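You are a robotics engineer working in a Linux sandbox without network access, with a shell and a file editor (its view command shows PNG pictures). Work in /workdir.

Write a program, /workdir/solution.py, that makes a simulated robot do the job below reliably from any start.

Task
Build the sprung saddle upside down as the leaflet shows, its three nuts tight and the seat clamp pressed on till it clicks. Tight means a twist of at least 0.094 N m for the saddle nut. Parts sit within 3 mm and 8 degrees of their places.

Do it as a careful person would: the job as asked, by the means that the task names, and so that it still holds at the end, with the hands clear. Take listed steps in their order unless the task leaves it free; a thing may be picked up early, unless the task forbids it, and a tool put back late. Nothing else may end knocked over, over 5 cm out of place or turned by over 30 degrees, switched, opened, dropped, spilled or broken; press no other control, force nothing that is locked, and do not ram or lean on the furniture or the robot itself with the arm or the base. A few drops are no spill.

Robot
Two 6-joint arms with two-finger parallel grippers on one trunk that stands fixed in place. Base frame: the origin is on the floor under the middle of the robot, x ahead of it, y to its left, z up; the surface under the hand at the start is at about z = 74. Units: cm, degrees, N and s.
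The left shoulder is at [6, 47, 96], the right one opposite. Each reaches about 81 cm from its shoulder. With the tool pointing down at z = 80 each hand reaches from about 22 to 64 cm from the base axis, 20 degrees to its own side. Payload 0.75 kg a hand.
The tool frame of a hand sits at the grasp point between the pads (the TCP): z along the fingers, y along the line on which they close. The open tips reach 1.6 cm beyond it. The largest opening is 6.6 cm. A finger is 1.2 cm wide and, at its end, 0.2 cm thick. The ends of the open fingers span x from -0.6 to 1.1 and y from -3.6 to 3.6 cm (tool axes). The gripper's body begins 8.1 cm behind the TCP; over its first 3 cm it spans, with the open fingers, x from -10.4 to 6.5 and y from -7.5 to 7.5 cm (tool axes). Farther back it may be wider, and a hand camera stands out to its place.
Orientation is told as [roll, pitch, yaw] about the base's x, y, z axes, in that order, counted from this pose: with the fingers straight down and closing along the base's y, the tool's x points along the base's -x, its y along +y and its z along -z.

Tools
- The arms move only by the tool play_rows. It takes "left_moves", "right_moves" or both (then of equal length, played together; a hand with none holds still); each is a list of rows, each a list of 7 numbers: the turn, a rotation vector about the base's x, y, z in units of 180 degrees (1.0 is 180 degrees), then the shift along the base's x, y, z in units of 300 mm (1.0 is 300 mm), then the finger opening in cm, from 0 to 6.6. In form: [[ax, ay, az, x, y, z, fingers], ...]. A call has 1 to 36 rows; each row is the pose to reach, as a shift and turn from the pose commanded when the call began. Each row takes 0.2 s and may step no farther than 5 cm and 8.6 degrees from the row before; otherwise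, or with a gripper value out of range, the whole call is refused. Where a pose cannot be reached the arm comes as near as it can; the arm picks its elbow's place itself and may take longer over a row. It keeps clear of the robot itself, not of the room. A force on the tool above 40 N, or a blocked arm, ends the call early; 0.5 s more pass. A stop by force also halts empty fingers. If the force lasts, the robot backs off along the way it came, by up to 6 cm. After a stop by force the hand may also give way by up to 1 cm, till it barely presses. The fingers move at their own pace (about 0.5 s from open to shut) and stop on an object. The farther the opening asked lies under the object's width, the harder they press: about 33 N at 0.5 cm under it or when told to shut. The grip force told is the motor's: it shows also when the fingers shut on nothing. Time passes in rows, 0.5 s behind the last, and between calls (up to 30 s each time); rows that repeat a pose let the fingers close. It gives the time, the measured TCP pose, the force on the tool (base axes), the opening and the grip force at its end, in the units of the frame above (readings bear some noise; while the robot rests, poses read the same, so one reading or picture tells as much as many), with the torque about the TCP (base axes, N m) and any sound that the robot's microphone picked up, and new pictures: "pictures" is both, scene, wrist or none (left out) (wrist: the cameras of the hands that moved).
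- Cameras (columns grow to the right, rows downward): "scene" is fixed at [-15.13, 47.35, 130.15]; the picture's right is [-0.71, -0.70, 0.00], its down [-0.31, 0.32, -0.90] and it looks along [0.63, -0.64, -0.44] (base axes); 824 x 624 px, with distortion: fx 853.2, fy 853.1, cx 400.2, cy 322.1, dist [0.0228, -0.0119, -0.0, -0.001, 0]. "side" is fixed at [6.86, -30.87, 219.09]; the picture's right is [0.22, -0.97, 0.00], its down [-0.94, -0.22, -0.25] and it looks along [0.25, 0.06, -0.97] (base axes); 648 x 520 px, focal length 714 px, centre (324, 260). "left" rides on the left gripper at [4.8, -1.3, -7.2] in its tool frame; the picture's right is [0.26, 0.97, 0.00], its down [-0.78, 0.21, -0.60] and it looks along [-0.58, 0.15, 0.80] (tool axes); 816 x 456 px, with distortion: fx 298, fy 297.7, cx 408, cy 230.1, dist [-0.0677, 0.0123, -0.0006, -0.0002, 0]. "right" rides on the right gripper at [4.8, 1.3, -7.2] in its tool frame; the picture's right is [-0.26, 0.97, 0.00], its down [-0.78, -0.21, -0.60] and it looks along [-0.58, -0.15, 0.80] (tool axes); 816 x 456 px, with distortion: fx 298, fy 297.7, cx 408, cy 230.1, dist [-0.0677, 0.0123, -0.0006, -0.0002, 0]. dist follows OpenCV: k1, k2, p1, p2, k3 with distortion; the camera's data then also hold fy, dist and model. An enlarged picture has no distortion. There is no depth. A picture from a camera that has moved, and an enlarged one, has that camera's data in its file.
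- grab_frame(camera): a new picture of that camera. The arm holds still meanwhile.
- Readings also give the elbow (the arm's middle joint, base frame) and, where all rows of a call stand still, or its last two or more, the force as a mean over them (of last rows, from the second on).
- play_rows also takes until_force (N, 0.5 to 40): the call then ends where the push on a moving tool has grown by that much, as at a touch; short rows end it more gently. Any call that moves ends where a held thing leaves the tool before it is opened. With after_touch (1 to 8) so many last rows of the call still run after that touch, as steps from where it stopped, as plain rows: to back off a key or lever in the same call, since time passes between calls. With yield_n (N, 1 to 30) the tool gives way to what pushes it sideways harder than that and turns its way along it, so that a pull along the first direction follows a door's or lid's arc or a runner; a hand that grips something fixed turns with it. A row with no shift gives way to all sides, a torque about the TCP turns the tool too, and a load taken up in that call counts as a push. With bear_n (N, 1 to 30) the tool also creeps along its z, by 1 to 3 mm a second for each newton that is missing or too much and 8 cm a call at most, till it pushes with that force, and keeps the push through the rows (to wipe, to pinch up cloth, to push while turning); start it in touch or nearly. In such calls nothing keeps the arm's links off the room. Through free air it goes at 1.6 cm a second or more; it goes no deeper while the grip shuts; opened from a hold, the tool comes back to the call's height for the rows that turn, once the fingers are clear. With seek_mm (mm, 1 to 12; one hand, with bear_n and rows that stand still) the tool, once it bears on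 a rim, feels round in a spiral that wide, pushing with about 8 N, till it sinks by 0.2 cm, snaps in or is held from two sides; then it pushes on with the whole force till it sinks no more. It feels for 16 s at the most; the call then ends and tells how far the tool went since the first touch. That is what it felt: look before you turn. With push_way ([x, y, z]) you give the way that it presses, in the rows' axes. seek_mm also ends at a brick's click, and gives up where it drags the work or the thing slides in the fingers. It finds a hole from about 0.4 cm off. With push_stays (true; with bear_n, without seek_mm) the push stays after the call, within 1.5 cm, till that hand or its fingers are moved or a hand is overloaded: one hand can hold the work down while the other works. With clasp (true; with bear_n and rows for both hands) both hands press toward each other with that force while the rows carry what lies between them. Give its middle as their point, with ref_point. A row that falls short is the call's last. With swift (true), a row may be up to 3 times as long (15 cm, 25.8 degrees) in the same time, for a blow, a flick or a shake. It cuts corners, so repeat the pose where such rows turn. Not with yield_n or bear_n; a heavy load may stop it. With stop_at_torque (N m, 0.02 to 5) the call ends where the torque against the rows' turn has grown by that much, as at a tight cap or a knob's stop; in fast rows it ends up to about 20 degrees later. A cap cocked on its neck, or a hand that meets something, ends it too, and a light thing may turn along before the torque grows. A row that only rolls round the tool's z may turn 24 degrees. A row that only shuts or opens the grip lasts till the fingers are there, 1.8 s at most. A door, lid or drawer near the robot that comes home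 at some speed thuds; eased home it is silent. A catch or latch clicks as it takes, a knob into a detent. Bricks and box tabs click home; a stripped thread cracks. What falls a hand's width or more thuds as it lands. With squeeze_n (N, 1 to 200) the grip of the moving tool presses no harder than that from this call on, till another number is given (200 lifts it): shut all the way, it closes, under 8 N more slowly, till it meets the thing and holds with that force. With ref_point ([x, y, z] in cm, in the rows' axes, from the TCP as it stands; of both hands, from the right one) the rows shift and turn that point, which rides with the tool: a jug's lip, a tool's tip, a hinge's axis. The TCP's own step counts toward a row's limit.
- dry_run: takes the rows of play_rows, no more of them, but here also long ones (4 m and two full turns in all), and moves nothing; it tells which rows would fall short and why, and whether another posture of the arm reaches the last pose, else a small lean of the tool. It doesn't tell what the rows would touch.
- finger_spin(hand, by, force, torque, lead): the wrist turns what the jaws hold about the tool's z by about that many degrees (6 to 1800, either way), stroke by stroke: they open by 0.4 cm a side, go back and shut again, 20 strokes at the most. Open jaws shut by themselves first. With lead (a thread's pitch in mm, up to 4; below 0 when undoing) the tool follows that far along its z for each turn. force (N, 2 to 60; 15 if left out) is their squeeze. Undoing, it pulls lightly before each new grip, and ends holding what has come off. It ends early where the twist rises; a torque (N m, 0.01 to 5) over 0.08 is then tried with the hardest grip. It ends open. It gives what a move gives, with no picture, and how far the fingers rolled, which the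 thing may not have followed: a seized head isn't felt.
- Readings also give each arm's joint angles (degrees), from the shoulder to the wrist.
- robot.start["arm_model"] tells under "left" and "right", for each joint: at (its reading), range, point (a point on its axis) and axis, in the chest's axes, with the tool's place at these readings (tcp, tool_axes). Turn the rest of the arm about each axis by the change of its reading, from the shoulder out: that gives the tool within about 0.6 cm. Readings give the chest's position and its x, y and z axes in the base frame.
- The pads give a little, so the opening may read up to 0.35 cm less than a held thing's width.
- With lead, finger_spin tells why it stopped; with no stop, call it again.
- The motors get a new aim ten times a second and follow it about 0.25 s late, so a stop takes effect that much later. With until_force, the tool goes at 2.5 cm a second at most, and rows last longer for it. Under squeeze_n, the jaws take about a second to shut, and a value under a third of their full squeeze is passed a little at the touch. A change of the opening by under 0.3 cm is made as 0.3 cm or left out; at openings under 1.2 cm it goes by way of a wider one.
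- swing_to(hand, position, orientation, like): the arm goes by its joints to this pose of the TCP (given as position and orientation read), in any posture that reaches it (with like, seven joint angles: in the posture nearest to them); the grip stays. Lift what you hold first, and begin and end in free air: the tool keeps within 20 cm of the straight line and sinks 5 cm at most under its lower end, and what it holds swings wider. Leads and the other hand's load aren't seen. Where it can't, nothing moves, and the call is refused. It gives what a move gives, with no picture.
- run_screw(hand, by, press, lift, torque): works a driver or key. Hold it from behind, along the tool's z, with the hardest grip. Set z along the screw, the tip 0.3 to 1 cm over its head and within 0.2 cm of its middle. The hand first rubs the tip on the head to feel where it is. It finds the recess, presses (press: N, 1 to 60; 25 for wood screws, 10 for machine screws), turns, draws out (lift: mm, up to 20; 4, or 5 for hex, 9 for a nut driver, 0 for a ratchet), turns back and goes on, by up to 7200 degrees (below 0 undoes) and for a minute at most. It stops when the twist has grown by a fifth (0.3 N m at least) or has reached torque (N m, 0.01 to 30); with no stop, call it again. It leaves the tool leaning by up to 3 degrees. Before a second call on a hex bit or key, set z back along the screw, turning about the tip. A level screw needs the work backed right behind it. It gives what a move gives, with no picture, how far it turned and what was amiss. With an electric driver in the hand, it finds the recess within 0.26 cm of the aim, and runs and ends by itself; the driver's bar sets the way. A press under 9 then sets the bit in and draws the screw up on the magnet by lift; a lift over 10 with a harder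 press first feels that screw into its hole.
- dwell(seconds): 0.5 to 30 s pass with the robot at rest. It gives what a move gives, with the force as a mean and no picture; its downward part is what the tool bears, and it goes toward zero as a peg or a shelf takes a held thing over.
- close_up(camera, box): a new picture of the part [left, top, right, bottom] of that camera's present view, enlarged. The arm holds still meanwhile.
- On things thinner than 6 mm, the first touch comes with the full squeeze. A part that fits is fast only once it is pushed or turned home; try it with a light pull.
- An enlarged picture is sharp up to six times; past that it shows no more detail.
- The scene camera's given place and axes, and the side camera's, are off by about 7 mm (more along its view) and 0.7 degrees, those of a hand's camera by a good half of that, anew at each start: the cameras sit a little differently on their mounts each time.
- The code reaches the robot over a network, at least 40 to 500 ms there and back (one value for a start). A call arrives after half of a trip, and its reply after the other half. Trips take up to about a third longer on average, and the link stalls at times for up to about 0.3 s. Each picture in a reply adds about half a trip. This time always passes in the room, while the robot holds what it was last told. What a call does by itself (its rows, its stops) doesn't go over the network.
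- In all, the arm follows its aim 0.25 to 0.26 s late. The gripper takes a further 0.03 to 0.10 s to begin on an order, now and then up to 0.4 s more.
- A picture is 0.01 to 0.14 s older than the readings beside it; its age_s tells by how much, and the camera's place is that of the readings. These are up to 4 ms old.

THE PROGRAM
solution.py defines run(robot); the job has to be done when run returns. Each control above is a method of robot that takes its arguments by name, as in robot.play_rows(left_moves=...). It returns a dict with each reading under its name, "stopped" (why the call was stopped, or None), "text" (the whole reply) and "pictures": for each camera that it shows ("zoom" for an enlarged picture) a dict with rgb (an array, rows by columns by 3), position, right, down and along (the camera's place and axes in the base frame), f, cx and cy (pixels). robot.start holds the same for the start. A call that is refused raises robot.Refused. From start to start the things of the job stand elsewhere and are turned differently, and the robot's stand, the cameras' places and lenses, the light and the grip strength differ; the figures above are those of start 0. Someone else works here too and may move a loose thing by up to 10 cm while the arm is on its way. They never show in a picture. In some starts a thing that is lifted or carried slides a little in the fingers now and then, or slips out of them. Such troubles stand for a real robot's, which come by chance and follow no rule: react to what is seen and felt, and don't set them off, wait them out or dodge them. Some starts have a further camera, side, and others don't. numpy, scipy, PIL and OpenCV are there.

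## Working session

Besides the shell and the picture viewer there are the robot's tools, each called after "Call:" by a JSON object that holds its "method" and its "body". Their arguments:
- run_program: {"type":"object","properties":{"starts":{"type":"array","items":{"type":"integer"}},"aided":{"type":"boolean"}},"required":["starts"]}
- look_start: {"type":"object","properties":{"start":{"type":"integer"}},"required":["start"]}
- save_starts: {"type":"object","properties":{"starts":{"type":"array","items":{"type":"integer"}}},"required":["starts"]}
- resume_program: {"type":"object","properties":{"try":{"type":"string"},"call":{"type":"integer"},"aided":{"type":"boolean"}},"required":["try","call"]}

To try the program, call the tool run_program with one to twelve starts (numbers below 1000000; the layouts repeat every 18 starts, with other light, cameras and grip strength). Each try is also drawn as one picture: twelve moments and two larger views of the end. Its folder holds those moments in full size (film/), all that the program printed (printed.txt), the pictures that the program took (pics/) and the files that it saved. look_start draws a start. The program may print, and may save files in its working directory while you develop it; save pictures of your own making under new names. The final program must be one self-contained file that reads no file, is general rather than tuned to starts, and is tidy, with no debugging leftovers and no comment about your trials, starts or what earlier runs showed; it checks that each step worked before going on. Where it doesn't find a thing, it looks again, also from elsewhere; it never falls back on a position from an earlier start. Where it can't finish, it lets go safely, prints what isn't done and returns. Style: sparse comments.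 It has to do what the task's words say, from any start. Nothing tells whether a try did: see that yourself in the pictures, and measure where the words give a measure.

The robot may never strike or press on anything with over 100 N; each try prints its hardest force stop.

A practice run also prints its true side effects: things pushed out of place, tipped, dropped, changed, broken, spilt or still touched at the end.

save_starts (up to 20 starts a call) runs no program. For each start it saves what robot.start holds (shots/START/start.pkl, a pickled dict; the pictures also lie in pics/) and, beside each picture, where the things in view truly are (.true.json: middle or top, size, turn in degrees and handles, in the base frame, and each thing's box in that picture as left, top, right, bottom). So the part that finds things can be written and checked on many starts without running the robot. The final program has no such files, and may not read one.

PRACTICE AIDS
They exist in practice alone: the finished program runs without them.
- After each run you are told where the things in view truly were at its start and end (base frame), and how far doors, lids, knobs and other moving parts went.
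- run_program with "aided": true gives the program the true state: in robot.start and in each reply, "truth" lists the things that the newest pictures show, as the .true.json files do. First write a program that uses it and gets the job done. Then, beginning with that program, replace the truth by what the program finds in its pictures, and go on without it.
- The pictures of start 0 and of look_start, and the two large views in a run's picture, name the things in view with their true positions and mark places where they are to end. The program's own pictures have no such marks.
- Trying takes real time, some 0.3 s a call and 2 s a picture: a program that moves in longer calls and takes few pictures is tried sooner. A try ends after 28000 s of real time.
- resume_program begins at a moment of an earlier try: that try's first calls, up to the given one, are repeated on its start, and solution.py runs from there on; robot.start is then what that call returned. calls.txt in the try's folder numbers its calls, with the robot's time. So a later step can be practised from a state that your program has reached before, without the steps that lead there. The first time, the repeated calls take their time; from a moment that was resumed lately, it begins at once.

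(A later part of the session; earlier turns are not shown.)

```bash
cd /workdir; cat src/d_view.py src/e_arm.py
```

```text
# ---------------------------------------------------------------- pictures

class View:
    """A picture with its camera's pose T and the things (shape, pose) that may hide others."""

    def __init__(self, picture):
        self.rgb = picture["rgb"]
        u, _, v = np.linalg.svd(np.column_stack([picture["right"], picture["down"], picture["along"]]))
        self.T = pose(picture["position"], u @ v)
        self.f = np.array([picture["f"], picture.get("fy", picture["f"])])
        self.centre = np.array([picture["cx"], picture["cy"]])
        self.dist = np.zeros(5) if picture.get("dist") is None else np.asarray(picture["dist"], float)
        self.size = np.array(self.rgb.shape[1::-1])
        self.tone = np.sqrt(cv2.GaussianBlur(self.rgb.astype(np.float32), (0, 0), 0.7) + 8) * 20
        self.screens = []

    @property
    def eye(self):
        return self.T[:3, 3]

    def lens(self, x):
        k1, k2, p1, p2 = self.dist[:4]
        a, b = x[..., 0], x[..., 1]
        r = np.minimum(a * a + b * b, 4.0)
        gain = 1 + r * (k1 + r * k2)
        bent = np.stack([a * gain + 2 * p1 * a * b + p2 * (r + 2 * a * a),
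                         b * gain + 2 * p2 * a * b + p1 * (r + 2 * b * b)], -1)
        return bent * self.f + self.centre

    def pixel(self, points):
        p = (points - self.eye) @ self.T[:3, :3]
        return self.lens(p[..., :2] / np.maximum(p[..., 2:], 1e-3))

    def ray(self, pixels):
        x = (pixels - self.centre) / self.f
        for _ in range(12):
            x = x + (pixels - self.lens(x)) / self.f
        return np.concatenate([x, np.ones_like(x[..., :1])], -1) @ self.T[:3, :3].T

    def at_height(self, pixels, z):
        ray = self.ray(np.asarray(pixels, float))
        return self.eye + ray * (z - self.eye[2]) / np.minimum(ray[..., 2:], -1e-3)

    def inside(self, pixels, margin=3):
        return ((pixels > margin) & (pixels < self.size - 1 - margin)).all(-1)

    def sees(self, points, grow=0.05):
        seen = self.inside(self.pixel(points))
        for shape, T in self.screens:
            back = inv(T)
            seen[seen] = ~shape.hides(carry(back, points[seen]), carry(back, self.eye), grow)
        return seen

    def box_round(self, point, size):
        """The part of the picture that shows about so many centimetres round the point."""
        half = self.size / self.size[1] * np.clip(self.f[0] * size / norm(point - self.eye), self.size[1] / 6, self.size[1] - 2) / 2
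        middle = np.clip(self.pixel(point), half, self.size - half)
        return [int(v) for v in (*(middle - half), *(middle + half))]

    def cover(self, things):
        """Mask of the pixels that the things take up."""
        mask = np.zeros(self.size[::-1], np.uint8)
        for shape, T in things:
            for hull in shape.hulls:
                points = carry(T, hull)
                points = np.vstack(np.linspace(points, points.mean(0), 8)) if len(hull) < 9 else points
                points = points[(points - self.eye) @ self.T[:3, 2] > 0.3]
                if len(points):
                    cv2.fillConvexPoly(mask, cv2.convexHull(self.pixel(points).clip(-3000, 3000).astype(np.int32)), 1)
        return cv2.dilate(mask, np.ones((3, 3))) > 0

    def outline(self, things, whole=False):
        """The edge samples of things that face the camera and, unless whole, show: points, tangents, weights."""
        rows = []
        for shape, T in things:
            e = shape.edges(carry(inv(T), self.eye))
            rows.append(np.c_[carry(T, e[:, :3]), e[:, 3:6] @ T[:3, :3].T, e[:, 6]])
        rows = np.vstack(rows)
        rows = rows if whole else rows[self.sees(rows[:, :3])]
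        for shape, T in things:
            back = inv(T)
            rows = rows[~shape.hides(carry(back, rows[:, :3]), carry(back, self.eye))]
        return rows[:, :3], rows[:, 3:6], rows[:, 6]

    def normals(self, points, tangents):
        at = self.pixel(points)
        along = unit(self.pixel(points + 0.01 * tangents) - at)
        return at, np.stack([-along[..., 1], along[..., 0]], -1)

    def probe(self, at, normal, reach):
        """Offsets and strengths of the three clearest edges that cross each normal."""
        steps = np.arange(-reach - 2, reach + 3)
        along = normal[:, ::-1] * [1, -1]
        strips = []
        for side in (-1.2, 0, 1.2):
            grid = ((at + side * along)[:, None] + steps[:, None] * normal[:, None]).astype(np.float32)
            strips.append(cv2.remap(self.tone, grid[..., 0], grid[..., 1], cv2.INTER_LINEAR,
                                    borderMode=cv2.BORDER_REPLICATE))
        mean = sum(strips) / 3
        slope = norm(mean[:, 2:] - mean[:, :-2], axis=2) / 2
        skew = norm(strips[2] - strips[0], axis=2)[:, 2:-2] / 2.4
        before, mid, after = slope[:, :-2], slope[:, 1:-1], slope[:, 2:]
        strength = np.where((mid > before) & (mid >= after), np.maximum(mid - 1.5 * skew, 0), 0)
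        offset = steps[2:-2] + np.clip(0.5 * (before - after) / np.minimum(before - 2 * mid + after, -1e-6), -0.5, 0.5)
        best = np.argsort(-strength, axis=1)[:, :3]
        return np.take_along_axis(offset, best, 1), np.take_along_axis(strength, best, 1)


def clearness(strength):
    return strength ** 2 / (strength ** 2 + 6.0 ** 2)


class Fit:
    """Moves things together until their edges lie on those of the pictures.

    sights are pairs of a view and things, prior is the information on the twist about the pivot,
    and reaches are the search widths in pixels.
    """

    def __init__(self, sights, pivot, prior, reaches=(12, 6, 3, 3), start=None):
        self.twist = np.zeros(6) if start is None else np.array(start, float)
        self.pivot, self.score, self.count = pivot, 0.0, 0
        self.info = np.zeros((6, 6))
        for reach in reaches:
            rows = [self.measure(view, things, reach) for view, things in sights]
            J, offset, strength, weight = (np.concatenate(a) for a in zip(*rows))
            self.count = len(J)
            if self.count < 8:
                self.score = 0.0
                return
            step = np.zeros(6)
            for width in np.geomspace(reach * 0.6, max(reach * 0.2, 0.6), 5):
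                miss = offset - (J @ step)[:, None]
                vote = clearness(strength) / (1 + (miss / width) ** 2) ** 2
                pick = vote.argmax(1)[:, None]
                target, w = (np.take_along_axis(a, pick, 1)[:, 0] for a in (offset, vote))
                w = w * weight / (4 * width ** 2)
                self.info = (J.T * w) @ J
                step = np.linalg.solve(self.info + prior, (J.T * w) @ target - prior @ self.twist)
            self.twist = twist_between(np.eye(4), nudged(self.move, step, pivot + self.twist[3:]), pivot)
            miss = offset - (J @ step)[:, None]
            self.score = np.average((clearness(strength) * np.exp(-(miss / 1.5) ** 2)).max(1), weights=weight)

    @property
    def move(self):
        return nudged(np.eye(4), self.twist, self.pivot)

    def measure(self, view, things, reach):
        move = self.move
        points, tangents, weight = view.outline([(shape, move @ T) for shape, T in things])
        if not len(points):
            return np.zeros((0, 6)), np.zeros((0, 3)), np.zeros((0, 3)), weight
        at, normal = view.normals(points, tangents)
        pull = np.stack([((view.pixel(points + 0.01 * axis) - at) * normal).sum(1) / 0.01 for axis in (X, Y, Z)], 1)
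        J = np.c_[np.cross(points - self.pivot - self.twist[3:], pull), pull]
        return (J, *view.probe(at, normal, reach), weight)


def best(fits):
    return max(fits, key=lambda fit: fit.score)


class Scan:
    """The picture's edges sorted by direction, for trying an outline at many places."""

    def __init__(self, view, slop):
        self.view = view
        gx, gy = (cv2.Sobel(view.tone, cv2.CV_32F, *order, scale=1 / 8) for order in ((1, 0), (0, 1)))
        a, b = (gx * gx - gy * gy).sum(2), 2 * (gx * gy).sum(2)
        self.clear = clearness(np.hypot(a, b) ** 0.5) * ~view.cover(view.screens)
        double = np.arctan2(b, a)
        layers = np.array([cv2.dilate(self.clear * np.maximum(np.cos(double - k * np.pi / 4), 0) ** 2, round_brush(slop))
                           for k in range(8)], np.float32)
        layers = np.array([cv2.GaussianBlur(layer, (0, 0), slop / 2) for layer in layers - 0.7 * layers.mean(0)])
        layers[:, view.cover(view.screens)] = 0.1
        self.layers = np.pad(layers, ((0, 0), (1, 1), (1, 1)), constant_values=0.1)

    def scores(self, things, shifts, samples=60, whole=True):
        points, tangents, weight = self.view.outline(things, whole)
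        pick = np.searchsorted(np.cumsum(weight), (np.arange(samples) + 0.5) / samples * weight.sum())
        _, normal = self.view.normals(points[pick], tangents[pick])
        layer = np.round(np.arctan2(normal[:, 1], normal[:, 0]) * 8 / np.pi).astype(int) % 8
        at = (self.view.pixel(points[pick] + shifts[:, None]) + 1.5).clip(0, self.view.size + 1).astype(int)
        return self.layers[layer, at[..., 1], at[..., 0]].mean(1)


def round_brush(r):
    return cv2.getStructuringElement(cv2.MORPH_ELLIPSE, (2 * r + 1,) * 2)


# ---------------------------------------------------------------- arms

UPPER, FORE, HAND, BEND = 30.58, 30.0, 19.98, 78.77 * DEG
LOW, HIGH = np.radians([[-175, -104, 14, -175, -105, -175], [175, 70, 178, 175, 126, 175]])
TOOL_AXES = np.array([[0, 0, 1.0], [0, 1, 0], [-1, 0, 0]])


def about(k, a):
    R = np.zeros(np.shape(a) + (3, 3))
    i, j = (k + 1) % 3, (k + 2) % 3
    R[..., k, k] = 1
    R[..., i, i] = R[..., j, j] = np.cos(a)
    R[..., j, i], R[..., i, j] = np.sin(a), -np.sin(a)
    return R


def links(q):
    q = np.moveaxis(q, -1, 0)
    upper, fore = (about(2, q[0]) @ about(1, a) for a in (q[1] - BEND, q[1] + q[2] - np.pi / 2))
    return upper, fore, fore @ about(0, q[3]) @ about(1, q[4]) @ about(0, q[5])


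def forward(q):
    upper, fore, wrist = links(q)
    T = np.tile(np.eye(4), q.shape[:-1] + (1, 1))
    T[..., :3, :3] = wrist @ TOOL_AXES
    T[..., :3, 3] = UPPER * upper[..., 0] + FORE * fore[..., 0] + HAND * wrist[..., 0]
    return T


def inverse(T):
    """Joint angles for tool poses in the shoulder's frame; the arm is straight where they are too far."""
    x, y, z = np.moveaxis(T[..., :3, 3] - HAND * T[..., :3, 2], -1, 0)
    heading, rise, d = np.arctan2(y, x), np.arctan2(z, np.hypot(x, y)), np.sqrt(x * x + y * y + z * z)
    upper = rise + np.arccos(np.clip((UPPER ** 2 + d * d - FORE ** 2) / (2 * UPPER * d), -1, 1))
    fore = rise - np.arccos(np.clip((FORE ** 2 + d * d - UPPER ** 2) / (2 * FORE * d), -1, 1))
    M = about(1, fore) @ about(2, -heading) @ T[..., :3, :3] @ TOOL_AXES.T
    return np.stack([heading, BEND - upper, np.pi / 2 - fore - BEND + upper, np.arctan2(M[..., 1, 0], -M[..., 2, 0]),
                     np.arccos(np.clip(M[..., 0, 0], -1, 1)), np.arctan2(M[..., 0, 1], M[..., 0, 2])], -1)


def sag_and_friction(q):
    """How far the joints hang below their aim, and how far they trail it."""
    upper, fore, wrist = links(q)
    pitch = about(2, q[0])[:, 1]
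    axes = np.array([Z, pitch, pitch, fore[:, 0], fore @ about(0, q[3])[:, 1], Z])
    moments = 0.84 * wrist[:, 0] + np.outer([0, 1, 1, 0, 0, 0], 4.15 * fore[:, 0]) + np.outer([0, 1, 0, 0, 0, 0], 6.74 * upper[:, 0])
    load = (np.cross(moments, -Z) * axes).sum(1)
    return (load * [0, 0.17, 0.1, 0.4, 0.3, 0] * DEG,
            (abs(load) * [0, 0.075, 0.06, 0, 0, 0] + [0.16, 0.5, 0.2, 0.19, 0.22, 0.21]) * DEG)


class Arm:
    """One arm, with a model of where its hand truly is. Pictures of the board keep that model right."""

    SLACK = np.radians([0.03, 0.04, 0.05, 0.1, 0.1, 0.1]) ** 2

    def __init__(self, robot, side):
        self.robot, self.side, self.sign = robot, side, 1 if side == "left" else -1
        start, s = robot.start, self.sign
        self.shoulder = pose(start["chest position"], np.transpose(start["chest axes"])) @ pose((6, 47 * s, -0.02))
        self.drawn_mount = pose((4.83, -1.28 * s, -7.23), turn(turn_vector(np.column_stack(
            [(0.256 * s, 0.9667, 0), (-0.7756, 0.2056 * s, -0.5968), (-0.577, 0.1527 * s, 0.8024)]))))
        self.mount, self.base, self.flange = self.drawn_mount, self.shoulder, np.eye(4)
        self.offset, self.slack = np.zeros(6), np.zeros(6)
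        spread = np.r_[np.radians([0.8, 0.8, 0.8, 3.5, 3.5, 3.5]), np.sqrt(self.SLACK),
                       np.radians([0.4, 0.4, 1]), [1, 1, 0.6], np.radians([0.4] * 3), [0.15] * 3]
        self.doubt = np.diag(spread ** 2)
        self.trim = np.zeros((2, 6))
        self.held, self.grip, self.asked, self.aim = None, None, WIDE, None
        self.read(start)

    # -- where the hand is

    def hand(self, q=None, change=np.zeros(24)):
        joints = (self.q if q is None else q) + self.offset + self.slack + change[:6] + change[6:12]
        base, flange = (nudged(np.eye(4), twist, 0 * Z) for twist in (change[12:18], change[18:]))
        return self.base @ base @ forward(joints) @ self.flange @ flange

    def joints(self, T):
        return inverse(inv(self.base) @ T @ inv(self.flange)) - self.offset - self.slack

    def read(self, reply):
        told = {key[len(self.side) + 1:]: value for key, value in reply.items() if key.startswith(self.side + "_")}
        q = np.radians(told["joint angles"])[[0, 1, 3, 4, 5, 6]] * np.where([1, 0, 0, 1, 0, 1], -self.sign, 1)
        T = pose(told["position"], Rotation.from_euler("xyz", told["orientation"], degrees=True).as_matrix() @ DOWN)
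        J = rates(lambda d: self.shoulder @ forward(q + d), 6, T[:3, 3])
        weight = stiffness(1, 0.13)
        miss = twist_between(self.shoulder @ forward(q), T, T[:3, 3])
        self.q = q + np.linalg.solve(J.T @ weight @ J + np.eye(6) / DEG ** 2, J.T @ weight @ miss)
        self.opening, self.reply = told["opening"], reply

    def view(self, box=None):
        """A new picture, placed by the model."""
        if box is None:
            view = View(self.robot.grab_frame(camera=self.side)["pictures"][self.side])
        else:
            view = View(self.robot.close_up(camera=self.side, box=box)["pictures"]["zoom"])
        self.q = inverse(inv(self.shoulder) @ view.T @ inv(self.drawn_mount))
        self.place(view)
        return view

    def place(self, view):
        hand = self.hand()
        view.T, view.screens = hand @ self.mount, fingers(self.opening, hand)
        if self.held:
            view.screens.append((self.held.kind.shape, hand @ self.grip))

    def sensitivity(self, pivot):
        """How the model's errors show as a twist about the pivot, and how well that twist is known."""
        H = rates(lambda change: self.hand(change=change), 24, pivot)
        return H, np.linalg.inv(H @ self.doubt @ H.T + np.linalg.inv(stiffness(0.04, 0.01)))

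    def correct(self, fit, H, prior):
        gain, hand = self.doubt @ H.T, inv(fit.move) @ self.hand()
        self.doubt = self.doubt - gain @ (prior - prior @ np.linalg.solve(prior + fit.info, prior)) @ gain.T
        for _ in range(3):
            change = gain @ prior @ twist_between(self.hand(), hand, fit.pivot)
            self.offset, self.slack = self.offset + change[:6], self.slack + change[6:12]
            self.base = self.base @ nudged(np.eye(4), change[12:18], 0 * Z)
            self.flange = self.flange @ nudged(np.eye(4), change[18:], 0 * Z)

    def forget(self, travel):
        keep = np.ones(24)
        keep[6:12] = np.exp(-travel / (30 * DEG))
        self.slack = self.slack * keep[6]
        self.doubt = self.doubt * np.outer(keep, keep)
        self.doubt[6:12, 6:12] += np.diag(self.SLACK) * (1 - keep[6] ** 2)

    def find_mount(self):
        """Finds the camera's true seat on the hand from the edges of the fingers."""
        sights = []
        for opening in (1.5, WIDE):
            self.set_fingers(opening)
            view = self.view()
            view.T, view.screens = self.drawn_mount, []
            view.tone = np.log(cv2.GaussianBlur(view.rgb.astype(np.float32), (0, 0), 0.7) + 12) * 90
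            sights.append((view, fingers(self.opening)))
        starts = np.c_[np.zeros((7, 3)), 0.35 * np.vstack([0 * Z, np.eye(3), -np.eye(3)])]
        fit = best(Fit(sights, self.drawn_mount[:3, 3], stiffness(0.4, 0.3), (24, 14, 8, 5, 3, 3), start) for start in starts)
        self.mount = inv(fit.move) @ self.drawn_mount
        return fit.score

    # -- moving

    def lead(self, q, way):
        """The aim under which the joints come to q when they run that way (0: at rest)."""
        sag, friction = sag_and_friction(q)
        return q - sag + way * friction + self.trim[0] * (1 - way) / 2 + self.trim[1] * (1 + way) / 2

    def rebase(self):
        """Makes the commanded pose a known one. Needs a little room round the hand."""
        self.trim[:] = 0
        self.aim = self.lead(self.q, 0)
        T = self.shoulder @ forward(self.aim)
        angles = Rotation.from_matrix(T[:3, :3] @ DOWN).as_euler("xyz", degrees=True)
        self.read(self.robot.swing_to(hand=self.side, position=T[:3, 3].tolist(), orientation=angles.tolist()))

    def play(self, aims, openings=None, **options):
        openings = np.broadcast_to(self.asked if openings is None else openings, len(aims))
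        for first in range(0, len(aims), 36):
            part = slice(first, first + 36)
            origin, *poses = self.shoulder @ forward(np.vstack([self.aim, *aims[part]]))
            rows = [np.r_[turn_vector(T[:3, :3] @ origin[:3, :3].T) / np.pi, (T - origin)[:3, 3] / 30, opening].tolist()
                    for T, opening in zip(poses, openings[part])]
            before = self.q
            self.read(self.robot.play_rows(**{self.side + "_moves": rows}, **options))
            self.aim, self.asked = aims[part][-1], float(openings[part][-1])
            self.forget(norm(self.q - before))
            if self.reply["stopped"]:
                self.aim = self.lead(self.q, 0)
                raise Trouble(f"the {self.side} arm was stopped: {self.reply['stopped']}")

    def follow(self, path, speed=17.0, learn=True, opening=None):
        """Runs along a path of joint angles, leading each joint by its friction, and comes to rest."""
        path = np.vstack([self.q, path])
        path = np.vstack([np.linspace(a, b, 4, endpoint=False) for a, b in itertools.pairwise(path)] + [path[-1]])
        poses = forward(path)
        effort = [max(norm((b - a)[:3, 3]) / (speed / 5), norm((b - a)[:3, :3]) / 2 ** 0.5 / (min(speed, 7) * DEG))
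                  for a, b in itertools.pairwise(poses)]
        done = np.r_[0, np.cumsum(effort)]
        at = np.linspace(0, done[-1], int(done[-1]) + 2)
        path = np.stack([np.interp(at, done, column) for column in path.T], 1)
        steps = np.diff(path, axis=0)
        ways = np.where(abs(steps) * len(steps) > 0.04 * DEG, np.sign(steps), 0)
        aims = [self.lead(path[0], 0.8 * ways[0])] + [self.lead(q, way) for q, way in zip(path[1:], ways)]
        self.play(paced([self.aim] + aims + [aims[-1], self.lead(path[-1], 0)]), opening)
        if learn:
            miss = np.clip(path[-1] - self.q, -0.5 * DEG, 0.5 * DEG)
            self.trim += 0.3 * miss * [ways[-1] < 0, ways[-1] > 0]

    def glide(self, T, speed=4.0, **options):
        """Moves the hand along a straight line."""
        start = self.hand()
        twist = twist_between(start, T, start[:3, 3])
        path = self.joints(np.array([nudged(start, u * twist, start[:3, 3]) for u in np.linspace(0, 1, 7)[1:]]))
        path = np.unwrap(np.vstack([self.q, path]), axis=0)[1:]
        if (path < LOW + 2 * DEG).any() or (path > HIGH - 2 * DEG).any():
            raise Trouble(f"the {self.side} arm cannot reach")
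        self.follow(path, speed, **options)

    def trim_wrist(self, points, targets):
        """Brings points of the hand over their targets with the light wrist joints alone."""
        now = carry(self.hand(), points)
        J = np.vstack([rates(lambda d: self.hand(self.q + np.r_[0 * Z, d]), 3, point)[3:5] for point in now])
        step = np.linalg.solve(J.T @ J + 9 * np.eye(3), J.T @ (targets - now)[:, :2].ravel())
        self.follow(self.q + np.r_[0 * Z, step], 4)

    def set_fingers(self, opening, **options):
        self.play([self.aim] * 2, opening, **options)


def paced(aims):
    """The aims after the first, with more between those that lie too far apart for one row."""
    rows = []
    for a, b in itertools.pairwise(aims):
        change = forward(b) - forward(a)
        n = int(max(norm(change[:3, 3]) / 4.7, norm(change[:3, :3]) / 2 ** 0.5 / (8.2 * DEG))) + 1
        rows += list(np.linspace(a, b, n + 1)[1:])
    return rows
```

```bash
cd /workdir; cat src/f_site.py src/g_plan.py
```

```text
# ---------------------------------------------------------------- the work place

class Part:
    def __init__(self, kind, T):
        self.kind, self.T, self.fitted = kind, T, False

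    @property
    def thing(self):
        return self.kind.shape, self.T

    @property
    def place(self):
        return self.T[:3, 3]


class Relief:
    """Height of everything over the table, widened by several margins."""

    CELL, CORNER, SIZE = 0.2, np.array([-60, -85]), np.array([600, 850])

    def __init__(self, things):
        self.maps = {0: np.full(self.SIZE, TABLE, np.float32)}
        for hull in sorted((carry(T, hull) for shape, T in things for hull in shape.hulls), key=lambda h: h[:, 2].max()):
            cv2.fillConvexPoly(self.maps[0], cv2.convexHull(self.cells(hull)[:, ::-1].copy()), float(hull[:, 2].max()))

    def cells(self, points):
        return ((points[..., :2] - self.CORNER) / self.CELL + 0.5).clip(0, self.SIZE - 1).astype(np.int32)

    def height(self, points, margin=0):
        if margin not in self.maps:
            self.maps[margin] = cv2.dilate(self.maps[0], round_brush(round(margin / self.CELL)))
        cells = self.cells(points)
        return self.maps[margin][cells[..., 0], cells[..., 1]]

    def room(self, points, margin):
        """The least height of a set of points over what is near them."""
        return (points[..., 2] - self.height(points, margin)).min(-1)


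def floor_under(point):
    x, y = point[:2]
    if abs(y - 1) < np.interp(x, (-12, -5, -1, 4, 8, 11), (1, 2.3, 4.2, 8, 9, 6), left=-1, right=-1):
        return PLATE
    return BOARD_TOP if abs(x) < 15 and abs(y) < 32.5 else TABLE


def at_rest(kind, T):
    """The pose of rest on a level floor that T is close to, or None."""
    for rest in kind.rests:
        heading = T[:2, 2 if abs(rest[2, 2]) < 0.9 else 0]
        guess = pose(T[:3, 3]) @ spin(Z, np.arctan2(heading[1], heading[0]) / DEG) @ rest
        off = min(angle(guess[:3, 2], side * T[:3, 2]) for side in (1, -1))
        guess = kind.laid(guess, floor_under(T[:3, 3]))
        if off < 6 and abs(guess[2, 3] - T[2, 3]) < 0.3 and kind is not FRAME:
            return guess
    return None


class Site:
    """What is known about the board, the saddle, the leaflet and the parts."""

    def __init__(self):
        self.nest = [(BOARD, np.eye(4)), (SADDLE, np.eye(4))]
        self.furniture, self.parts = [], []

    @property
    def saddle(self):
        return self.nest[1][1]

    def track_saddle(self, views):
        """The saddle has a little play in its nest."""
        fit = Fit([(view, self.nest[1:]) for view in views], carry(self.saddle, PLATE * Z),
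                  stiffness((0.05, 0.05, 0.5), (0.1, 0.1, 0.01)), (6, 4, 3))
        print("   saddle", round(fit.score, 2), fit.count, fit.twist * [57, 57, 57, 10, 10, 10])
        if fit.score > 0.35 and fit.count > 40:
            level = nudged(np.eye(4), fit.twist * [0, 0, 1, 1, 1, 0], fit.pivot)
            self.nest[1] = SADDLE, level @ self.saddle
            for part in self.parts:
                part.T = level @ part.T if part.fitted else part.T

    def things(self, without=()):
        return [part.thing for part in self.parts if part not in without]

    def relief(self, *without):
        return Relief(self.nest + self.furniture + self.things(without))

    def look(self, arm):
        view = arm.view()
        self.register(arm, view)
        return view

    def register(self, arm, view, start=None):
        """Corrects the arm's model by where the board and the saddle show in the picture."""
        view.screens = view.screens + self.things([arm.held])
        pivot = carry(view.T, 20 * Z)
        H, prior = arm.sensitivity(pivot)
        spread = np.sqrt(np.diag(np.linalg.inv(prior))) * view.f[0] / [1, 1, 1, 20, 20, 20]
        widest = np.clip(4 * spread.max(), 5, 16)
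        reaches = np.geomspace(widest, 3, 2 + int(widest / 4)).round().astype(int)
        fit = Fit([(view, self.nest)], pivot, prior, reaches, start)
        if fit.score < 0.55 and fit.count > 40 and spread.max() > 1.5:
            steps = np.linspace(-1, 1, 25) * min(0.3 * spread.max(), 4)
            shifts = grid(steps, steps, [0])
            start = np.r_[0 * Z, shifts[Scan(view, 3).scores(self.nest, shifts, 200, whole=False).argmax()]]
            fit = best([fit, Fit([(view, self.nest)], pivot, prior, reaches, start)])
        good = fit.score > 0.4 and fit.count > 40
        if good:
            arm.correct(fit, H, prior)
        arm.place(view)
        return fit.score if good else 0.0

    def find_board(self, arm):
        """Searches the arm's picture for the saddle, and counts the arm's place from the board from then on."""
        view = arm.view()
        scan, middle = Scan(view, 4), view.at_height(view.centre, TABLE) * [1, 1, 0]
        shifts = grid(np.arange(-22, 22, 0.6), np.arange(-30, 30, 0.6), [0])
        found = []
        for yaw in np.arange(-32, 33, 4):
            T = pose(middle) @ spin(Z, yaw)
            scores = scan.scores([(SADDLE, T)], shifts, 120)
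            found.append((scores.max(), shifted(T, shifts[scores.argmax()])))
        base, doubt, fits = arm.base, arm.doubt, []
        arm.doubt = doubt.copy()
        arm.doubt[14:17, 14:17] += np.diag([8 * DEG, 8, 8]) ** 2
        for _, T in sorted(found, key=lambda f: -f[0])[:4]:
            arm.base = inv(T) @ base
            arm.place(view)
            pivot = carry(view.T, 20 * Z)
            fit = Fit([(view, self.nest)], pivot, arm.sensitivity(pivot)[1], (20, 16, 12, 8, 6, 4, 3))
            fits.append((fit.score, arm.base, fit.twist))
        score, arm.base, twist = max(fits, key=lambda f: f[0])
        arm.place(view)
        if score > 0.42 and self.register(arm, view, twist):
            return score
        arm.base, arm.doubt = base, doubt
        arm.place(view)
        return 0.0

    def refit(self, part, views, turn_sd=(3, 3, 10), shift_sd=(0.6, 0.6, 0.15), reaches=(12, 7, 4, 3)):
        """Fits a part that lies about where it is believed to, and tells how well that went."""
        screens = [view.screens for view in views]
        for view in views:
            view.screens = view.screens + self.things([part]) + self.nest[1:] * (not part.fitted)
        fit = Fit([(view, [part.thing]) for view in views], part.place, stiffness(turn_sd, shift_sd), reaches)
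        for view, kept in zip(views, screens):
            view.screens = kept
        return fit


# ---------------------------------------------------------------- planning

def hand_room(relief, hands, opening, margin):
    """Room under the fingers and under the gripper's body at each of the hand poses."""
    tips = np.vstack([carry(T, shape.skin(0.5)) for shape, T in fingers(opening)])
    return relief.room(carry(hands, tips[tips[:, 2] > -5.1]), margin), relief.room(carry(hands, BODY.skin(2.0)), margin + 1)


def posture_cost(arm, hands):
    q = arm.joints(hands) / DEG
    bend = np.maximum(q[..., 2] - 11.2, 1)
    cost = (40 / bend) ** 2 + (q[..., 3] / 50) ** 2 + (q[..., 5] / 170) ** 4 + (np.maximum(40 - q[..., 4], 0) / 12) ** 2
    return np.where((q > LOW / DEG + 6).all(-1) & (q < HIGH / DEG - 6).all(-1), cost, np.inf)


def hand_costs(arm, relief, hands, opening, rise):
    """How awkward it is to work at each hand pose, coming down to it from so far above."""
    cost = posture_cost(arm, hands) + 0.3 * posture_cost(arm, shifted(hands, rise * Z)) + 40 * hands[..., 2, 1] ** 2
    usable = (cost < 14) & (hands[..., 2, 2] < -0.5)
    cost[~usable] = np.inf
    if usable.any():
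        tips, body = hand_room(relief, hands[usable], opening, 0.2)
        near = np.minimum(*hand_room(relief, hands[usable], opening, 0.6))
        cost[usable] += np.where((tips > 0.05) & (body > 0.4), 2.0 * (near < 0) + np.maximum(2 - body, 0), np.inf)
    return cost


def route(arm, relief, goal, opening):
    """A way by the joints to the goal, lifted and drawn in just enough to clear everything."""
    ends = np.array([arm.q, goal])
    lifts = np.radians([[0, -up, pull, 0, -pull / 2, 0] for up in (0, 3, 6, 10, 15, 22, 32) for pull in (0, 16)])
    lifts[:, 1] -= lifts[:, 2] * 0.65
    options = sorted(itertools.product(lifts, lifts), key=lambda pair: norm(pair[0]) + norm(pair[1]))
    choice = (np.inf, None)
    for a, b in options:
        effort = norm(a) + norm(b)
        if effort > choice[0]:
            break
        stops = np.array([ends[0], ends[0] + a, ends[1] + b, ends[1]])
        if (stops[1:3] < LOW).any() or (stops[1:3] > HIGH).any():
            continue
        path = np.vstack([np.linspace(p, q, 2 + int(norm((q - p) * [55, 55, 40, 20, 20, 11]) / 1.5))
                          for p, q in itertools.pairwise(stops)])
        hands = arm.hand(path)
        room = np.minimum(*hand_room(relief, hands, opening, 1.0))
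        if arm.held:
            room = np.minimum(room, relief.room(carry(hands @ arm.grip, arm.held.kind.shape.skin(1.0)), 1.0))
        away = np.minimum(*(norm(hands[:, :3, 3] - hands[k, :3, 3], axis=1) for k in (0, -1)))
        wanted = np.minimum(1.8, min(room[0], room[-1]) - 0.3 + 0.7 * away)
        cost = effort + 2 * np.maximum(wanted - room, 0).max()
        if cost < choice[0]:
            choice = (cost, stops[1:])
    if choice[0] > 4:
        raise Trouble(f"no free way for the {arm.side} arm")
    return choice[1]


def vantage(arm, relief, target, distance, used=()):
    """A hand pose whose camera faces the target, if possible from another side than those used."""
    turns = np.array([spin(Z, yaw) @ spin(Y, lean) @ spin(X, tilt) @ pose(R=DOWN) for yaw in range(0, 360, 20)
                      for lean in (-10, 10, 30) for tilt in (-20, 0, 20)])
    sight = turns[:, :3, :3] @ arm.mount[:3, 2]
    hands = turns.copy()
    hands[:, :3, 3] = target - distance * sight - turns[:, :3, :3] @ arm.mount[:3, 3]
    cost = posture_cost(arm, hands) + 4 * (1 + sight[:, 2])
    for other in used:
        cost += 6 * np.maximum(0.7 - norm(sight - other, axis=1), 0)
    cost[np.minimum(*hand_room(relief, hands, WIDE, 2.0)) < 2.5] = np.inf
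    return (hands[cost.argmin()], cost.min()) if cost.min() < 15 else (None, np.inf)


ANY_WAY = np.array([spin(Z, yaw) for yaw in range(0, 360, 15)])


class Stand:
    """A pose for a part, with the cost of working there for each arm and lean of the grip."""

    def __init__(self, arms, relief, kind, T, turns, rise=3.5, lean_sd=30):
        self.T, self.turns, self.rise = T, turns, rise
        self.hands = T @ turns @ kind.grips[:, None]
        self.costs = np.array([hand_costs(arm, relief, self.hands, kind.gap, rise) for arm in arms])
        self.cost = self.costs.min(-1) + (np.arccos(-self.hands[..., 2, 2].min(-1).clip(-1, 1)) / (lean_sd * DEG)) ** 2


def relay_stands(arms, relief, kind, avoid):
    """Free, level places where a part can be put down to be taken anew."""
    spots = grid(np.arange(-12, 13, 2), np.arange(-26, 29, 2), [BOARD_TOP])
    free = relief.height(spots, kind.radius + 1.2) < BOARD_TOP + 0.05
    spots = spots[free & np.array([all(norm(p[:2] - a[:2]) > 1.5 for a in avoid) for p in spots])]
    chosen = []
    for weights in ((1, 1), (1, 0.1), (0.1, 1)):
        far = sum(w * np.maximum(norm((spots - arm.base[:3, 3])[:, :2], axis=1) - 45, 0) ** 2 for w, arm in zip(weights, arms))
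        far = far + 150 * (relief.height(spots, kind.radius + 3.0) > BOARD_TOP + 1.6) + 0.01 * (spots[:, 1] - 10) ** 2
        chosen += [k for k in np.argsort(far) if all(norm(spots[k] - spots[j]) > 5 for j in chosen)][:1]
        chosen += [k for k in np.argsort(far) if all(norm(spots[k] - spots[j]) > 5 for j in chosen)][:1]
    stands = []
    for spot in spots[chosen] if len(spots) else []:
        for rest in kind.rests[:2]:
            upright = kind.round and rest[2, 2] > 0.9
            for yaw in [0] if upright else range(0, 60 if kind is NUT else 180 if kind.round else 360, 30):
                stands.append(Stand(arms, relief, kind, kind.laid(pose(spot) @ spin(Z, yaw) @ rest, BOARD_TOP), kind.turns))
    return stands


def first_leg(source, goal, relays):
    """The arm, the lean and the stand to which the cheapest chain of moves first takes the part."""
    stands = [goal] + relays
    costs = np.array([stand.cost for stand in stands])
    to_go = np.r_[0, np.full(len(relays), np.inf)]
    for _ in range(3):
        onward = (costs + to_go[:, None, None]).min(0)
        to_go[1:] = (costs[1:] + onward).min((1, 2)) + 4
    total = source.cost + costs + to_go[:, None, None]
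    k, arm, lean = np.unravel_index(total.argmin(), total.shape)
    return total.min(), arm, lean, stands[k]
```

```bash
cd /workdir; cat src/h_job.py; cat dev/aid.py dev/dbg.py dev/lib.py dev/rec.py dev/replay.py dev/r1.py dev/sh.py
```

```text
# ---------------------------------------------------------------- the job

class Job:
    def __init__(self, robot):
        self.robot, self.site = robot, Site()
        self.left, self.right = self.arms = [Arm(robot, side) for side in ("left", "right")]
        self.working = None

    # -- getting about

    def parking(self, arm):
        return inverse(inv(arm.shoulder) @ pose((28, 48 * arm.sign, 106), DOWN))

    def park(self, arm):
        arm.follow(route(arm, self.site.relief(arm.held), self.parking(arm), arm.opening))
        self.working = None

    def travel(self, arm, hand, opening=None):
        if self.working not in (None, arm):
            self.park(self.working)
        self.working = arm
        path = route(arm, self.site.relief(arm.held), arm.joints(hand), max(arm.opening, opening or 0))
        arm.follow(path, opening=opening, learn=False)

    def settle(self, arm, hand, points, across=0.05, height=0.15, tries=8):
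        """Brings the hand to a pose, until the given points of it are within the tolerances."""
        points = np.atleast_2d(points)
        targets = carry(hand, points)
        for k in range(tries):
            miss = carry(arm.hand(), points) - targets
            level, off = k and abs(miss[:, 2].mean()) < height, norm(miss[:, :2], axis=1).max()
            if level and off < across:
                return True
            if level and off < 0.25:
                arm.trim_wrist(points, targets)
            else:
                arm.glide(hand)
        return False

    # -- getting to know the place

    def begin(self):
        for arm in self.arms:
            arm.rebase()
        self.park(self.left)
        views = []
        for arm in (self.right, self.left):
            self.find_board(arm)
            for y in (30, 30):
                self.visit(arm, np.array([-2, y * arm.sign, BOARD_TOP]), 28, views[-1:])
                views.append(self.site.look(arm))
        return views

    def find_board(self, arm):
        known = self.site.furniture
        if known:
            arm.base = self.right.base @ inv(self.right.shoulder) @ arm.shoulder
        for x, y, yaw in ((28, -14, 0), (26, -28, 0), (30, 2, 0), (34, -10, 40), (34, -10, -40)):
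            if known:
                self.visit(arm, np.array([-2, 2 + yaw / 8, PLATE]), x + 2)
            else:
                self.travel(arm, pose((x, y, 104)) @ spin(Z, yaw) @ pose(R=DOWN))
            if arm.mount is arm.drawn_mount:
                arm.find_mount()
            if self.site.find_board(arm):
                self.site.furniture = [(ROBOT, arm.base @ inv(arm.shoulder)), (UNKNOWN, np.eye(4))]
                return
        raise Trouble("the saddle is nowhere to be seen")

    def visit(self, arm, target, distance, unlike=()):
        hand, _ = vantage(arm, self.site.relief(arm.held), target, distance, [view.T[:3, 2] for view in unlike])
        if hand is not None:
            self.travel(arm, hand, None if arm.held else WIDE)

    # -- taking and putting

    def close_look(self, arm, point, size):
        """A whole picture, which corrects the arm's model, and an enlarged one of the point."""
        whole = self.site.look(arm)
        return whole, arm.view(whole.box_round(point, size))

    def sight(self, arm, part):
        """Measures a loose part from close by."""
        whole, close = self.close_look(arm, part.place, 2 * part.kind.radius + 2.5)
        part.T = self.site.refit(part, [whole]).move @ part.T
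        rest = at_rest(part.kind, part.T)
        part.T = part.T if rest is None else rest
        fit = self.site.refit(part, [close], (2, 2, 5) if rest is None else (0.3, 0.3, 5), (0.2, 0.2, 0.1), (10, 6, 4, 3))
        part.T = fit.move @ part.T
        print("sight", part.kind.name, round(fit.score, 2), part.place, rest is not None)
        snap(close, [[part.thing]], f"sight {fit.score:.2f}")
        return fit.score

    def feel_grip(self, arm):
        """Measures how the held part sits between the fingers."""
        part, kind = arm.held, arm.held.kind
        part.T = arm.hand() @ arm.grip
        whole, close = self.close_look(arm, part.place, 2 * kind.radius + 1.5)
        hand, was = arm.hand(), arm.grip
        for view, reaches in ((whole, (8, 5, 3)), (close, (10, 6, 4, 3))):
            screens, view.screens = view.screens, fingers(arm.opening, hand)
            fit = Fit([(view, [(kind.shape, hand @ arm.grip)])], carry(hand, kind.pad), stiffness((2, 6, 2), (0.15, 0.04, 0.15), hand[:3, :3]), reaches)
            arm.grip, view.screens = inv(hand) @ fit.move @ hand @ arm.grip, screens
        part.T = hand @ arm.grip
        print("grip", kind.name, round(fit.score, 2), twist_between(was, arm.grip, kind.pad) * [57, 57, 57, 10, 10, 10], arm.opening)
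        self.last_views = whole, close
        snap(close, [[part.thing], self.site.nest, fingers(arm.opening, hand)], f"grip {fit.score:.2f}")
        return fit.score

    def pick(self, arm, part, hand, grip):
        kind = part.kind
        self.travel(arm, shifted(hand, 3.5 * Z), kind.gap)
        if self.sight(arm, part) < 0.25:
            raise Trouble(f"the {kind.name} is not where it was")
        hands = part.T @ kind.turns @ grip
        hand = hands[norm(hands[:, :3, :3] - hand[:3, :3], axis=(1, 2)).argmin()]
        self.settle(arm, shifted(hand, 1.2 * Z), kind.pad, 0.2, 0.4)
        ok = self.settle(arm, hand, kind.pad)
        print("at", ok, (carry(arm.hand(), kind.pad) - carry(hand, kind.pad)) * 10)
        before = arm.hand()
        arm.set_fingers(0.0, squeeze_n=30 if kind in (FRAME, CLAMP) else 15)
        arm.play([arm.aim] * 3)
        print("shut", arm.opening, arm.reply[arm.side + "_finger_force"], (carry(arm.hand(), kind.pad) - carry(before, kind.pad)) * 10)
        arm.held, arm.grip = part, inv(arm.hand()) @ part.T
        arm.glide(shifted(arm.hand(), 3 * Z))
        self.feel_grip(arm)

    def hand_for(self, arm, stand):
        """The best hand pose that brings the held part to the stand."""
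        kind = arm.held.kind
        hands = stand.T @ stand.turns @ inv(arm.grip)
        if kind.round:
            hands = np.array([self.squared(hand, arm.grip, stand.T) for hand in hands])
        return hands[hand_costs(arm, self.site.relief(arm.held), hands, kind.gap, stand.rise).argmin()]

    def squared(self, hand, grip, T):
        """The pose next to the hand's that puts the axis of a round part on that of T."""
        part = hand @ grip
        R = swing(part[:3, 2], T[:3, 2] * np.sign(part[:3, 2] @ T[:3, 2]))
        return pose(T[:3, 3], R @ part[:3, :3]) @ inv(grip)

    def aligned(self, arm, hand, T):
        if arm.held.kind.round or arm.held.kind is NUT:
            return self.squared(hand, arm.grip, T)
        hands = T @ arm.held.kind.turns @ inv(arm.grip)
        return hands[norm(hands[:, :3, :3] - hand[:3, :3], axis=(1, 2)).argmin()]

    def let_go(self, arm, rise):
        part = arm.held
        part.T = arm.hand() @ arm.grip
        arm.set_fingers(part.kind.gap)
        arm.held = None
        arm.glide(shifted(arm.hand(), rise * Z))

    def set_down(self, arm, stand):
        part, hand = arm.held, self.hand_for(arm, stand)
        self.travel(arm, shifted(hand, 2.5 * Z))
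        self.feel_grip(arm)
        hand = self.aligned(arm, hand, stand.T)
        self.settle(arm, shifted(hand, 0.8 * Z), arm.grip[:3, 3], 0.4, 0.4)
        self.settle(arm, hand, arm.grip[:3, 3], 0.3, 0.1)
        self.let_go(arm, 3.5)
        part.T = part.kind.laid(pose(part.place, part.T[:3, :3]), floor_under(part.place))
        self.sight(arm, part)

    def line_up(self, arm, stand, seat, holes, drop):
        """Brings the held part just over its place. The seat and the holes are counted from the saddle."""
        hand = self.hand_for(arm, stand)
        self.travel(arm, shifted(hand, (drop + 2) * Z))
        for height, across in ((0.6, 0.15), (0.35, 0.05)):
            self.feel_grip(arm)
            for view in self.last_views:
                view.screens = view.screens + self.site.things([arm.held])
            self.site.track_saddle(self.last_views)
            hand = self.aligned(arm, hand, self.site.saddle @ seat)
            points = carry(inv(hand) @ self.site.saddle, holes)
            ok = self.settle(arm, shifted(hand, (drop + height) * Z), points, across)
            print("above", ok, (carry(arm.hand(), points) - carry(hand, points) - drop * Z).ravel() * 10)
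        return hand, points

    def thread(self, arm, stand, seat, holes, drop):
        """Slips the held part over the studs and takes it down to its seat."""
        part = arm.held
        hand, points = self.line_up(arm, stand, seat, holes, drop)
        for depth in [d for d in (0.8, 2.5, 5) if d < drop - 0.5] + [drop - 0.2]:
            arm.glide(shifted(hand, (drop - depth) * Z), 2.5, learn=False)
            print("in", round(depth, 1), (carry(arm.hand(), points) - carry(hand, points) - (drop - depth) * Z).ravel() * 10, arm.reply[arm.side + "_ft_force"])
        self.feel_grip(arm)
        self.let_go(arm, min(drop + 1, 4))
        part.T, part.fitted = self.site.saddle @ seat, True
        whole, close = self.close_look(arm, part.place, 2 * part.kind.radius + 3)
        fit = self.site.refit(part, [close], (3, 3, 3), (0.1, 0.1, 0.3))
        print("seat", round(fit.score, 2), fit.twist * [57, 57, 57, 10, 10, 10])
        snap(close, [[(part.kind.shape, fit.move @ part.T)]], f"seat {fit.score:.2f}")

    def fetch(self, part, T, turns, rise, lean_sd=30, relay=False):
        """Takes the part up with a grip that suits the pose T, by way of other places if need be."""
        for _ in range(4):
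            relief = self.site.relief(part)
            source = Stand(self.arms, relief, part.kind, part.T, part.kind.turns)
            goal = Stand(self.arms, relief, part.kind, T, turns, rise, lean_sd)
            cost, k, lean, stand = first_leg(source, goal, [])
            if cost > source.cost.min() + goal.cost.min() + 6 or cost == np.inf:
                cost, k, lean, stand = first_leg(source, goal, relay_stands(self.arms, relief, part.kind, [part.place]))
            if relay:
                relay, stand = False, relay_stands(self.arms, relief, part.kind, [part.place])[0]
                cost, k, lean, stand = first_leg(source, stand, [])
            if cost == np.inf:
                raise Trouble(f"no way to bring the {part.kind.name}")
            arm = self.arms[k]
            print("PLAN", part.kind.name, part.place, arm.side, lean, round(cost, 1), "goal" if stand is goal else stand.T[:3, 3])
            self.pick(arm, part, source.hands[lean, source.costs[k, lean].argmin()], part.kind.grips[lean])
            if stand is goal:
                return arm, goal
            self.set_down(arm, stand)
        raise Trouble(f"the {part.kind.name} could not be brought")
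from lib import *
KINDS={'spring cushion':CUSHION,'coil spring':SPRING,'nose spacer':SPACER,'saddle washer':WASHER,'saddle nut':NUT,'rail frame':FRAME,'seat clamp':CLAMP}
def truth(n):
    S={}
    for f in glob.glob(f'/workdir/shots/{n%18}/pics/*.true.json'):
        for t in json.load(open(f))['things']: S[tuple(t['centre'])]=t
    return list(S.values())
def layout(start):
    p=np.array(start['left_position']+start['right_position'])
    return int(np.argmin([norm(p-np.array(s['left_position']+s['right_position'])) for s in (pickle.load(open(f'/workdir/shots/{n}/start.pkl','rb')) for n in range(18))]))
def true_parts(n):
    S=truth(n); B=np.array([t for t in S if t['name']=='saddle board'][0]['centre'])*[1,1,0]; out=[]; leaf=None
    for t in S:
        c=np.array(t['centre'])-B; k=KINDS.get(t['name'])
        if t['name']=='saddle leaflet': leaf=pose(c*[1,1,0])@spin(Z,t['yaw']+90)
        if not k: continue
        if k is FRAME: Ts=[pose(c)@spin(Z,t['yaw']+90)@spin(Y,t['tilt']*np.cos(a))@spin(X,t['tilt']*np.sin(a))@pose((8,0,.9)) for a in(0,.4,-.4)]
        elif k is CLAMP: Ts=[pose(c)@spin(Z,t['yaw']+a)@spin(Y,t['tilt']) for a in(90,-90)]
        elif k is NUT: Ts=[pose(c)]
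        else: Ts=[pose(c)@spin(Z,t['yaw']+a)@spin(Y,t['tilt']) for a in((0,90,180,270) if t['tilt'] else (0,))]
        out.append((k,Ts))
    return out,leaf,B
def aided(site,views,n):
    P,leaf,B=true_parts(n)
    for k,Ts in P:
        fits=[(site.refit(Part(k,T),views,(3,3,3),(.1,.1,.1),(5,3)),T) for T in Ts]; f,T=max(fits,key=lambda f:f[0].score)
        site.parts.append(Part(k,f.move@T if k is FRAME else T))
    site.furniture=site.furniture[:1]+[(LEAFLET,leaf if leaf is not None else pose((28,5,0)))]
KN={k.name:k for k in KINDS.values()}
def save(job,tag):
    R=job.robot; R.dwell(seconds=.5)
    d=dict(arms=[{k:v for k,v in a.__dict__.items() if k not in('robot','held','reply')} for a in job.arms],held=[job.site.parts.index(a.held) if a.held else None for a in job.arms],
      parts=[{**p.__dict__,'kind':p.kind.name} for p in job.site.parts],saddle=job.site.saddle,furn=[T for s,T in job.site.furniture],working=job.working and job.arms.index(job.working),n=R.n)
    pickle.dump(d,open(f'ck_{tag}.pkl','wb')); print('CHECKPOINT',tag,R.n)
def restore(robot,path):
    d=pickle.load(open(path,'rb')); job=Job(robot); site=job.site
    for p in d['parts']: q=Part(KN[p['kind']],p['T']); q.__dict__.update({**p,'kind':q.kind}); site.parts.append(q)
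    for a,s,h in zip(job.arms,d['arms'],d['held']): a.__dict__.update(s); a.held=None if h is None else site.parts[h]; a.read(robot.start)
    site.nest[1]=SADDLE,d['saddle']; site.furniture=list(zip((ROBOT,LEAFLET),d['furn'])); job.working=None if d['working'] is None else job.arms[d['working']]
    return job
def put(job,kind,stud,z,**k):
    site=job.site; part=min((p for p in site.parts if p.kind is kind and not p.fitted),key=lambda p:p.place[1]); S=STUDS[stud]
    if kind is FRAME: seat=pose((7.2,1,z)); holes=carry(seat,FRAME_EYES); drop=1.8
    else: seat=pose((*S[:2],z)); holes=np.array([[*S[:2],z-kind.corners[:,2].max()]]); drop=S[2]-holes[0,2]
    arm,stand=job.fetch(part,site.saddle@seat,kind.turns,drop+1,**k)
    job.thread(arm,stand,seat,holes,drop)
import lib
from lib import *
from rec import Rec
import time
G=vars(lib); LOGF=open('log.txt','w'); NOW=[None]; NF=[0]
def say(*a): print(f'[{NOW[0].n if NOW[0] else 0} {NOW[0].t if NOW[0] else 0:.0f}s]',*a,file=LOGF,flush=True)
G['print']=say; G['say']=say
def snap(view,things,tag,cols=((0,255,0),(255,0,255),(0,255,255))):
    im=view.rgb.copy()
    for t,c in zip(things,cols):
        if t: im=draw(view,t,im,c)
    os.makedirs('dbg',exist_ok=True); cv2.putText(im,tag,(5,im.shape[0]-8),0,.6,(255,255,0),2)
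    cv2.imwrite(f'dbg/{NOW[0].n:04d}_{tag.split()[0]}.jpg',im[:,:,::-1],[cv2.IMWRITE_JPEG_QUALITY,88])
G['snap']=snap
_c=Arm.correct
def correct(s,fit,H,prior):
    say('   reg',s.side,round(fit.score,2),fit.count,(fit.twist[:3]/DEG).round(2),(fit.twist[3:]*10).round(1),'chi',round(fit.twist@prior@fit.twist,1)); _c(s,fit,H,prior)
Arm.correct=correct
def wrap(robot): NOW[0]=Rec(robot); return NOW[0]
import glob,os,json,pickle,sys
os.environ.setdefault('OPENBLAS_NUM_THREADS','1')
for _f in sorted(glob.glob('/workdir/src/*.py')): exec(compile(open(_f).read(),_f,'exec'))
sys.path.insert(0,'/workdir/dev')
from vw import load,sheet
np.set_printoptions(precision=2,suppress=True,linewidth=200)
def draw(v,things,im=None,col=(0,255,0),k=1):
    if im is None:
        im=v.rgb.copy() if k==1 else cv2.resize(v.rgb,None,fx=k,fy=k,interpolation=cv2.INTER_CUBIC)
    P,T,W=v.outline(things)
    for p in v.pixel(P): cv2.circle(im,tuple(int(round(16*((a+.5)*k-.5))) for a in p),12,col,-1,cv2.LINE_AA,4)
    return im
def top(v,z,x0,x1,y0,y1,res,T=None):
    xs=np.arange(x1,x0,-res); ys=np.arange(y1,y0,-res)
    G=np.stack([*np.meshgrid(xs,ys,indexing='ij'),np.full((len(xs),len(ys)),z)],-1)
    if T is not None: G=carry(T,G)
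    g=v.pixel(G).astype(np.float32)
    return cv2.remap(v.rgb,g[...,0],g[...,1],cv2.INTER_CUBIC)
def pic(run,n,cam):
    b=f'/workdir/runs/{run}/pics/{n:03d}_{cam}'; p=json.load(open(b+'.json')); p['rgb']=cv2.imread(b+'.png')[:,:,::-1].copy(); return p
import pickle,time
class Rec:
    """dev only: logs every call"""
    def __init__(s,robot):
        s._r=robot; s.start=robot.start; s.Refused=robot.Refused; s._f=open('calls.pkl','wb'); s.n=0; s.t=0; s.truth=robot.start.get('truth')
        pickle.dump(('start',{},{k:v for k,v in robot.start.items() if k!='pictures'}),s._f)
    def __getattr__(s,name):
        f=getattr(s._r,name)
        def g(**k):
            r=f(**k); s.n+=1; s.t=r.get('t',s.t); s.truth=r.get('truth') or s.truth
            pickle.dump((name,k,{a:b for a,b in r.items() if a!='pictures'}),s._f); s._f.flush(); return r
        return g
def calls(run):
    f=open(f'/workdir/runs/{run}/calls.pkl','rb'); out=[]
    while True:
        try: out.append(pickle.load(f))
        except EOFError: return out
from lib import *
from rec import calls
def getpic(f):
    p=json.load(open(f[:-4]+'.json')); p['rgb']=cv2.imread(f)[:,:,::-1].copy(); return p
def history(run):
    """calls with their pictures"""
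    C=calls(run); F=sorted(f for f in glob.glob(f'/workdir/runs/{run}/pics/*.png') if not os.path.basename(f).startswith('000')); k=0; out=[]
    for name,kw,r in C:
        f=None
        if name in('grab_frame','close_up'): f=F[k]; k+=1
        out.append((name,kw,r,f))
    return out
class Fake:
    def __init__(s,run): s.H=history(run); s.start=s.H[0][2]; s.i=0
    def reply(s):
        name,kw,r,f=s.H[s.i]; return dict(r,pictures={kw['camera'] if name=='grab_frame' else 'zoom':getpic(f)})
    def grab_frame(s,camera): return s.reply()
    def close_up(s,camera,box): return s.reply()
from replay import *
_c=Arm.correct
def correct(s,fit,H,prior):
    print('   reg',s.side,round(fit.score,2),fit.count,(fit.twist[:3]/DEG).round(2),(fit.twist[3:]*10).round(1),'chi',round(fit.twist@prior@fit.twist,1)); _c(s,fit,H,prior)
Arm.correct=correct
for run in sys.argv[1:]:
    R=Fake(run); site=Site(); print(run)
    for side in('left','right'):
        A=Arm(R,side); idx=[i for i,h in enumerate(R.H) if h[0]=='grab_frame' and h[1]['camera']==side]; it=iter(idx)
        def nxt(*a):
            R.i=next(it); q=A.q; A.read(R.H[R.i-1][2]); A.forget(norm(A.q-q))
        A.set_fingers=nxt; A.find_mount()
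        while True:
            nxt()
            if site.find_board(A): break
        for k in range(3): nxt(); v=site.look(A)
        print(A.offset/DEG,inv(A.base@inv(A.shoulder))[:3,3])
import sys,glob,cv2
from vw import sheet
run=sys.argv[1]; lo,hi=int(sys.argv[2]),int(sys.argv[3]); cols=int(sys.argv[4]) if len(sys.argv)>4 else 3; pat=sys.argv[5] if len(sys.argv)>5 else ''
F=[f for f in sorted(glob.glob(f'/workdir/runs/{run}/dbg/*{pat}*.jpg')) if lo<=int(f.split('/')[-1][:4])<=hi]
sheet([cv2.imread(f)[:,:,::-1].copy() for f in F],cols,'/tmp/a.png',w=min(816,1600//cols),labels=[f.split('/')[-1][:4] for f in F])
```

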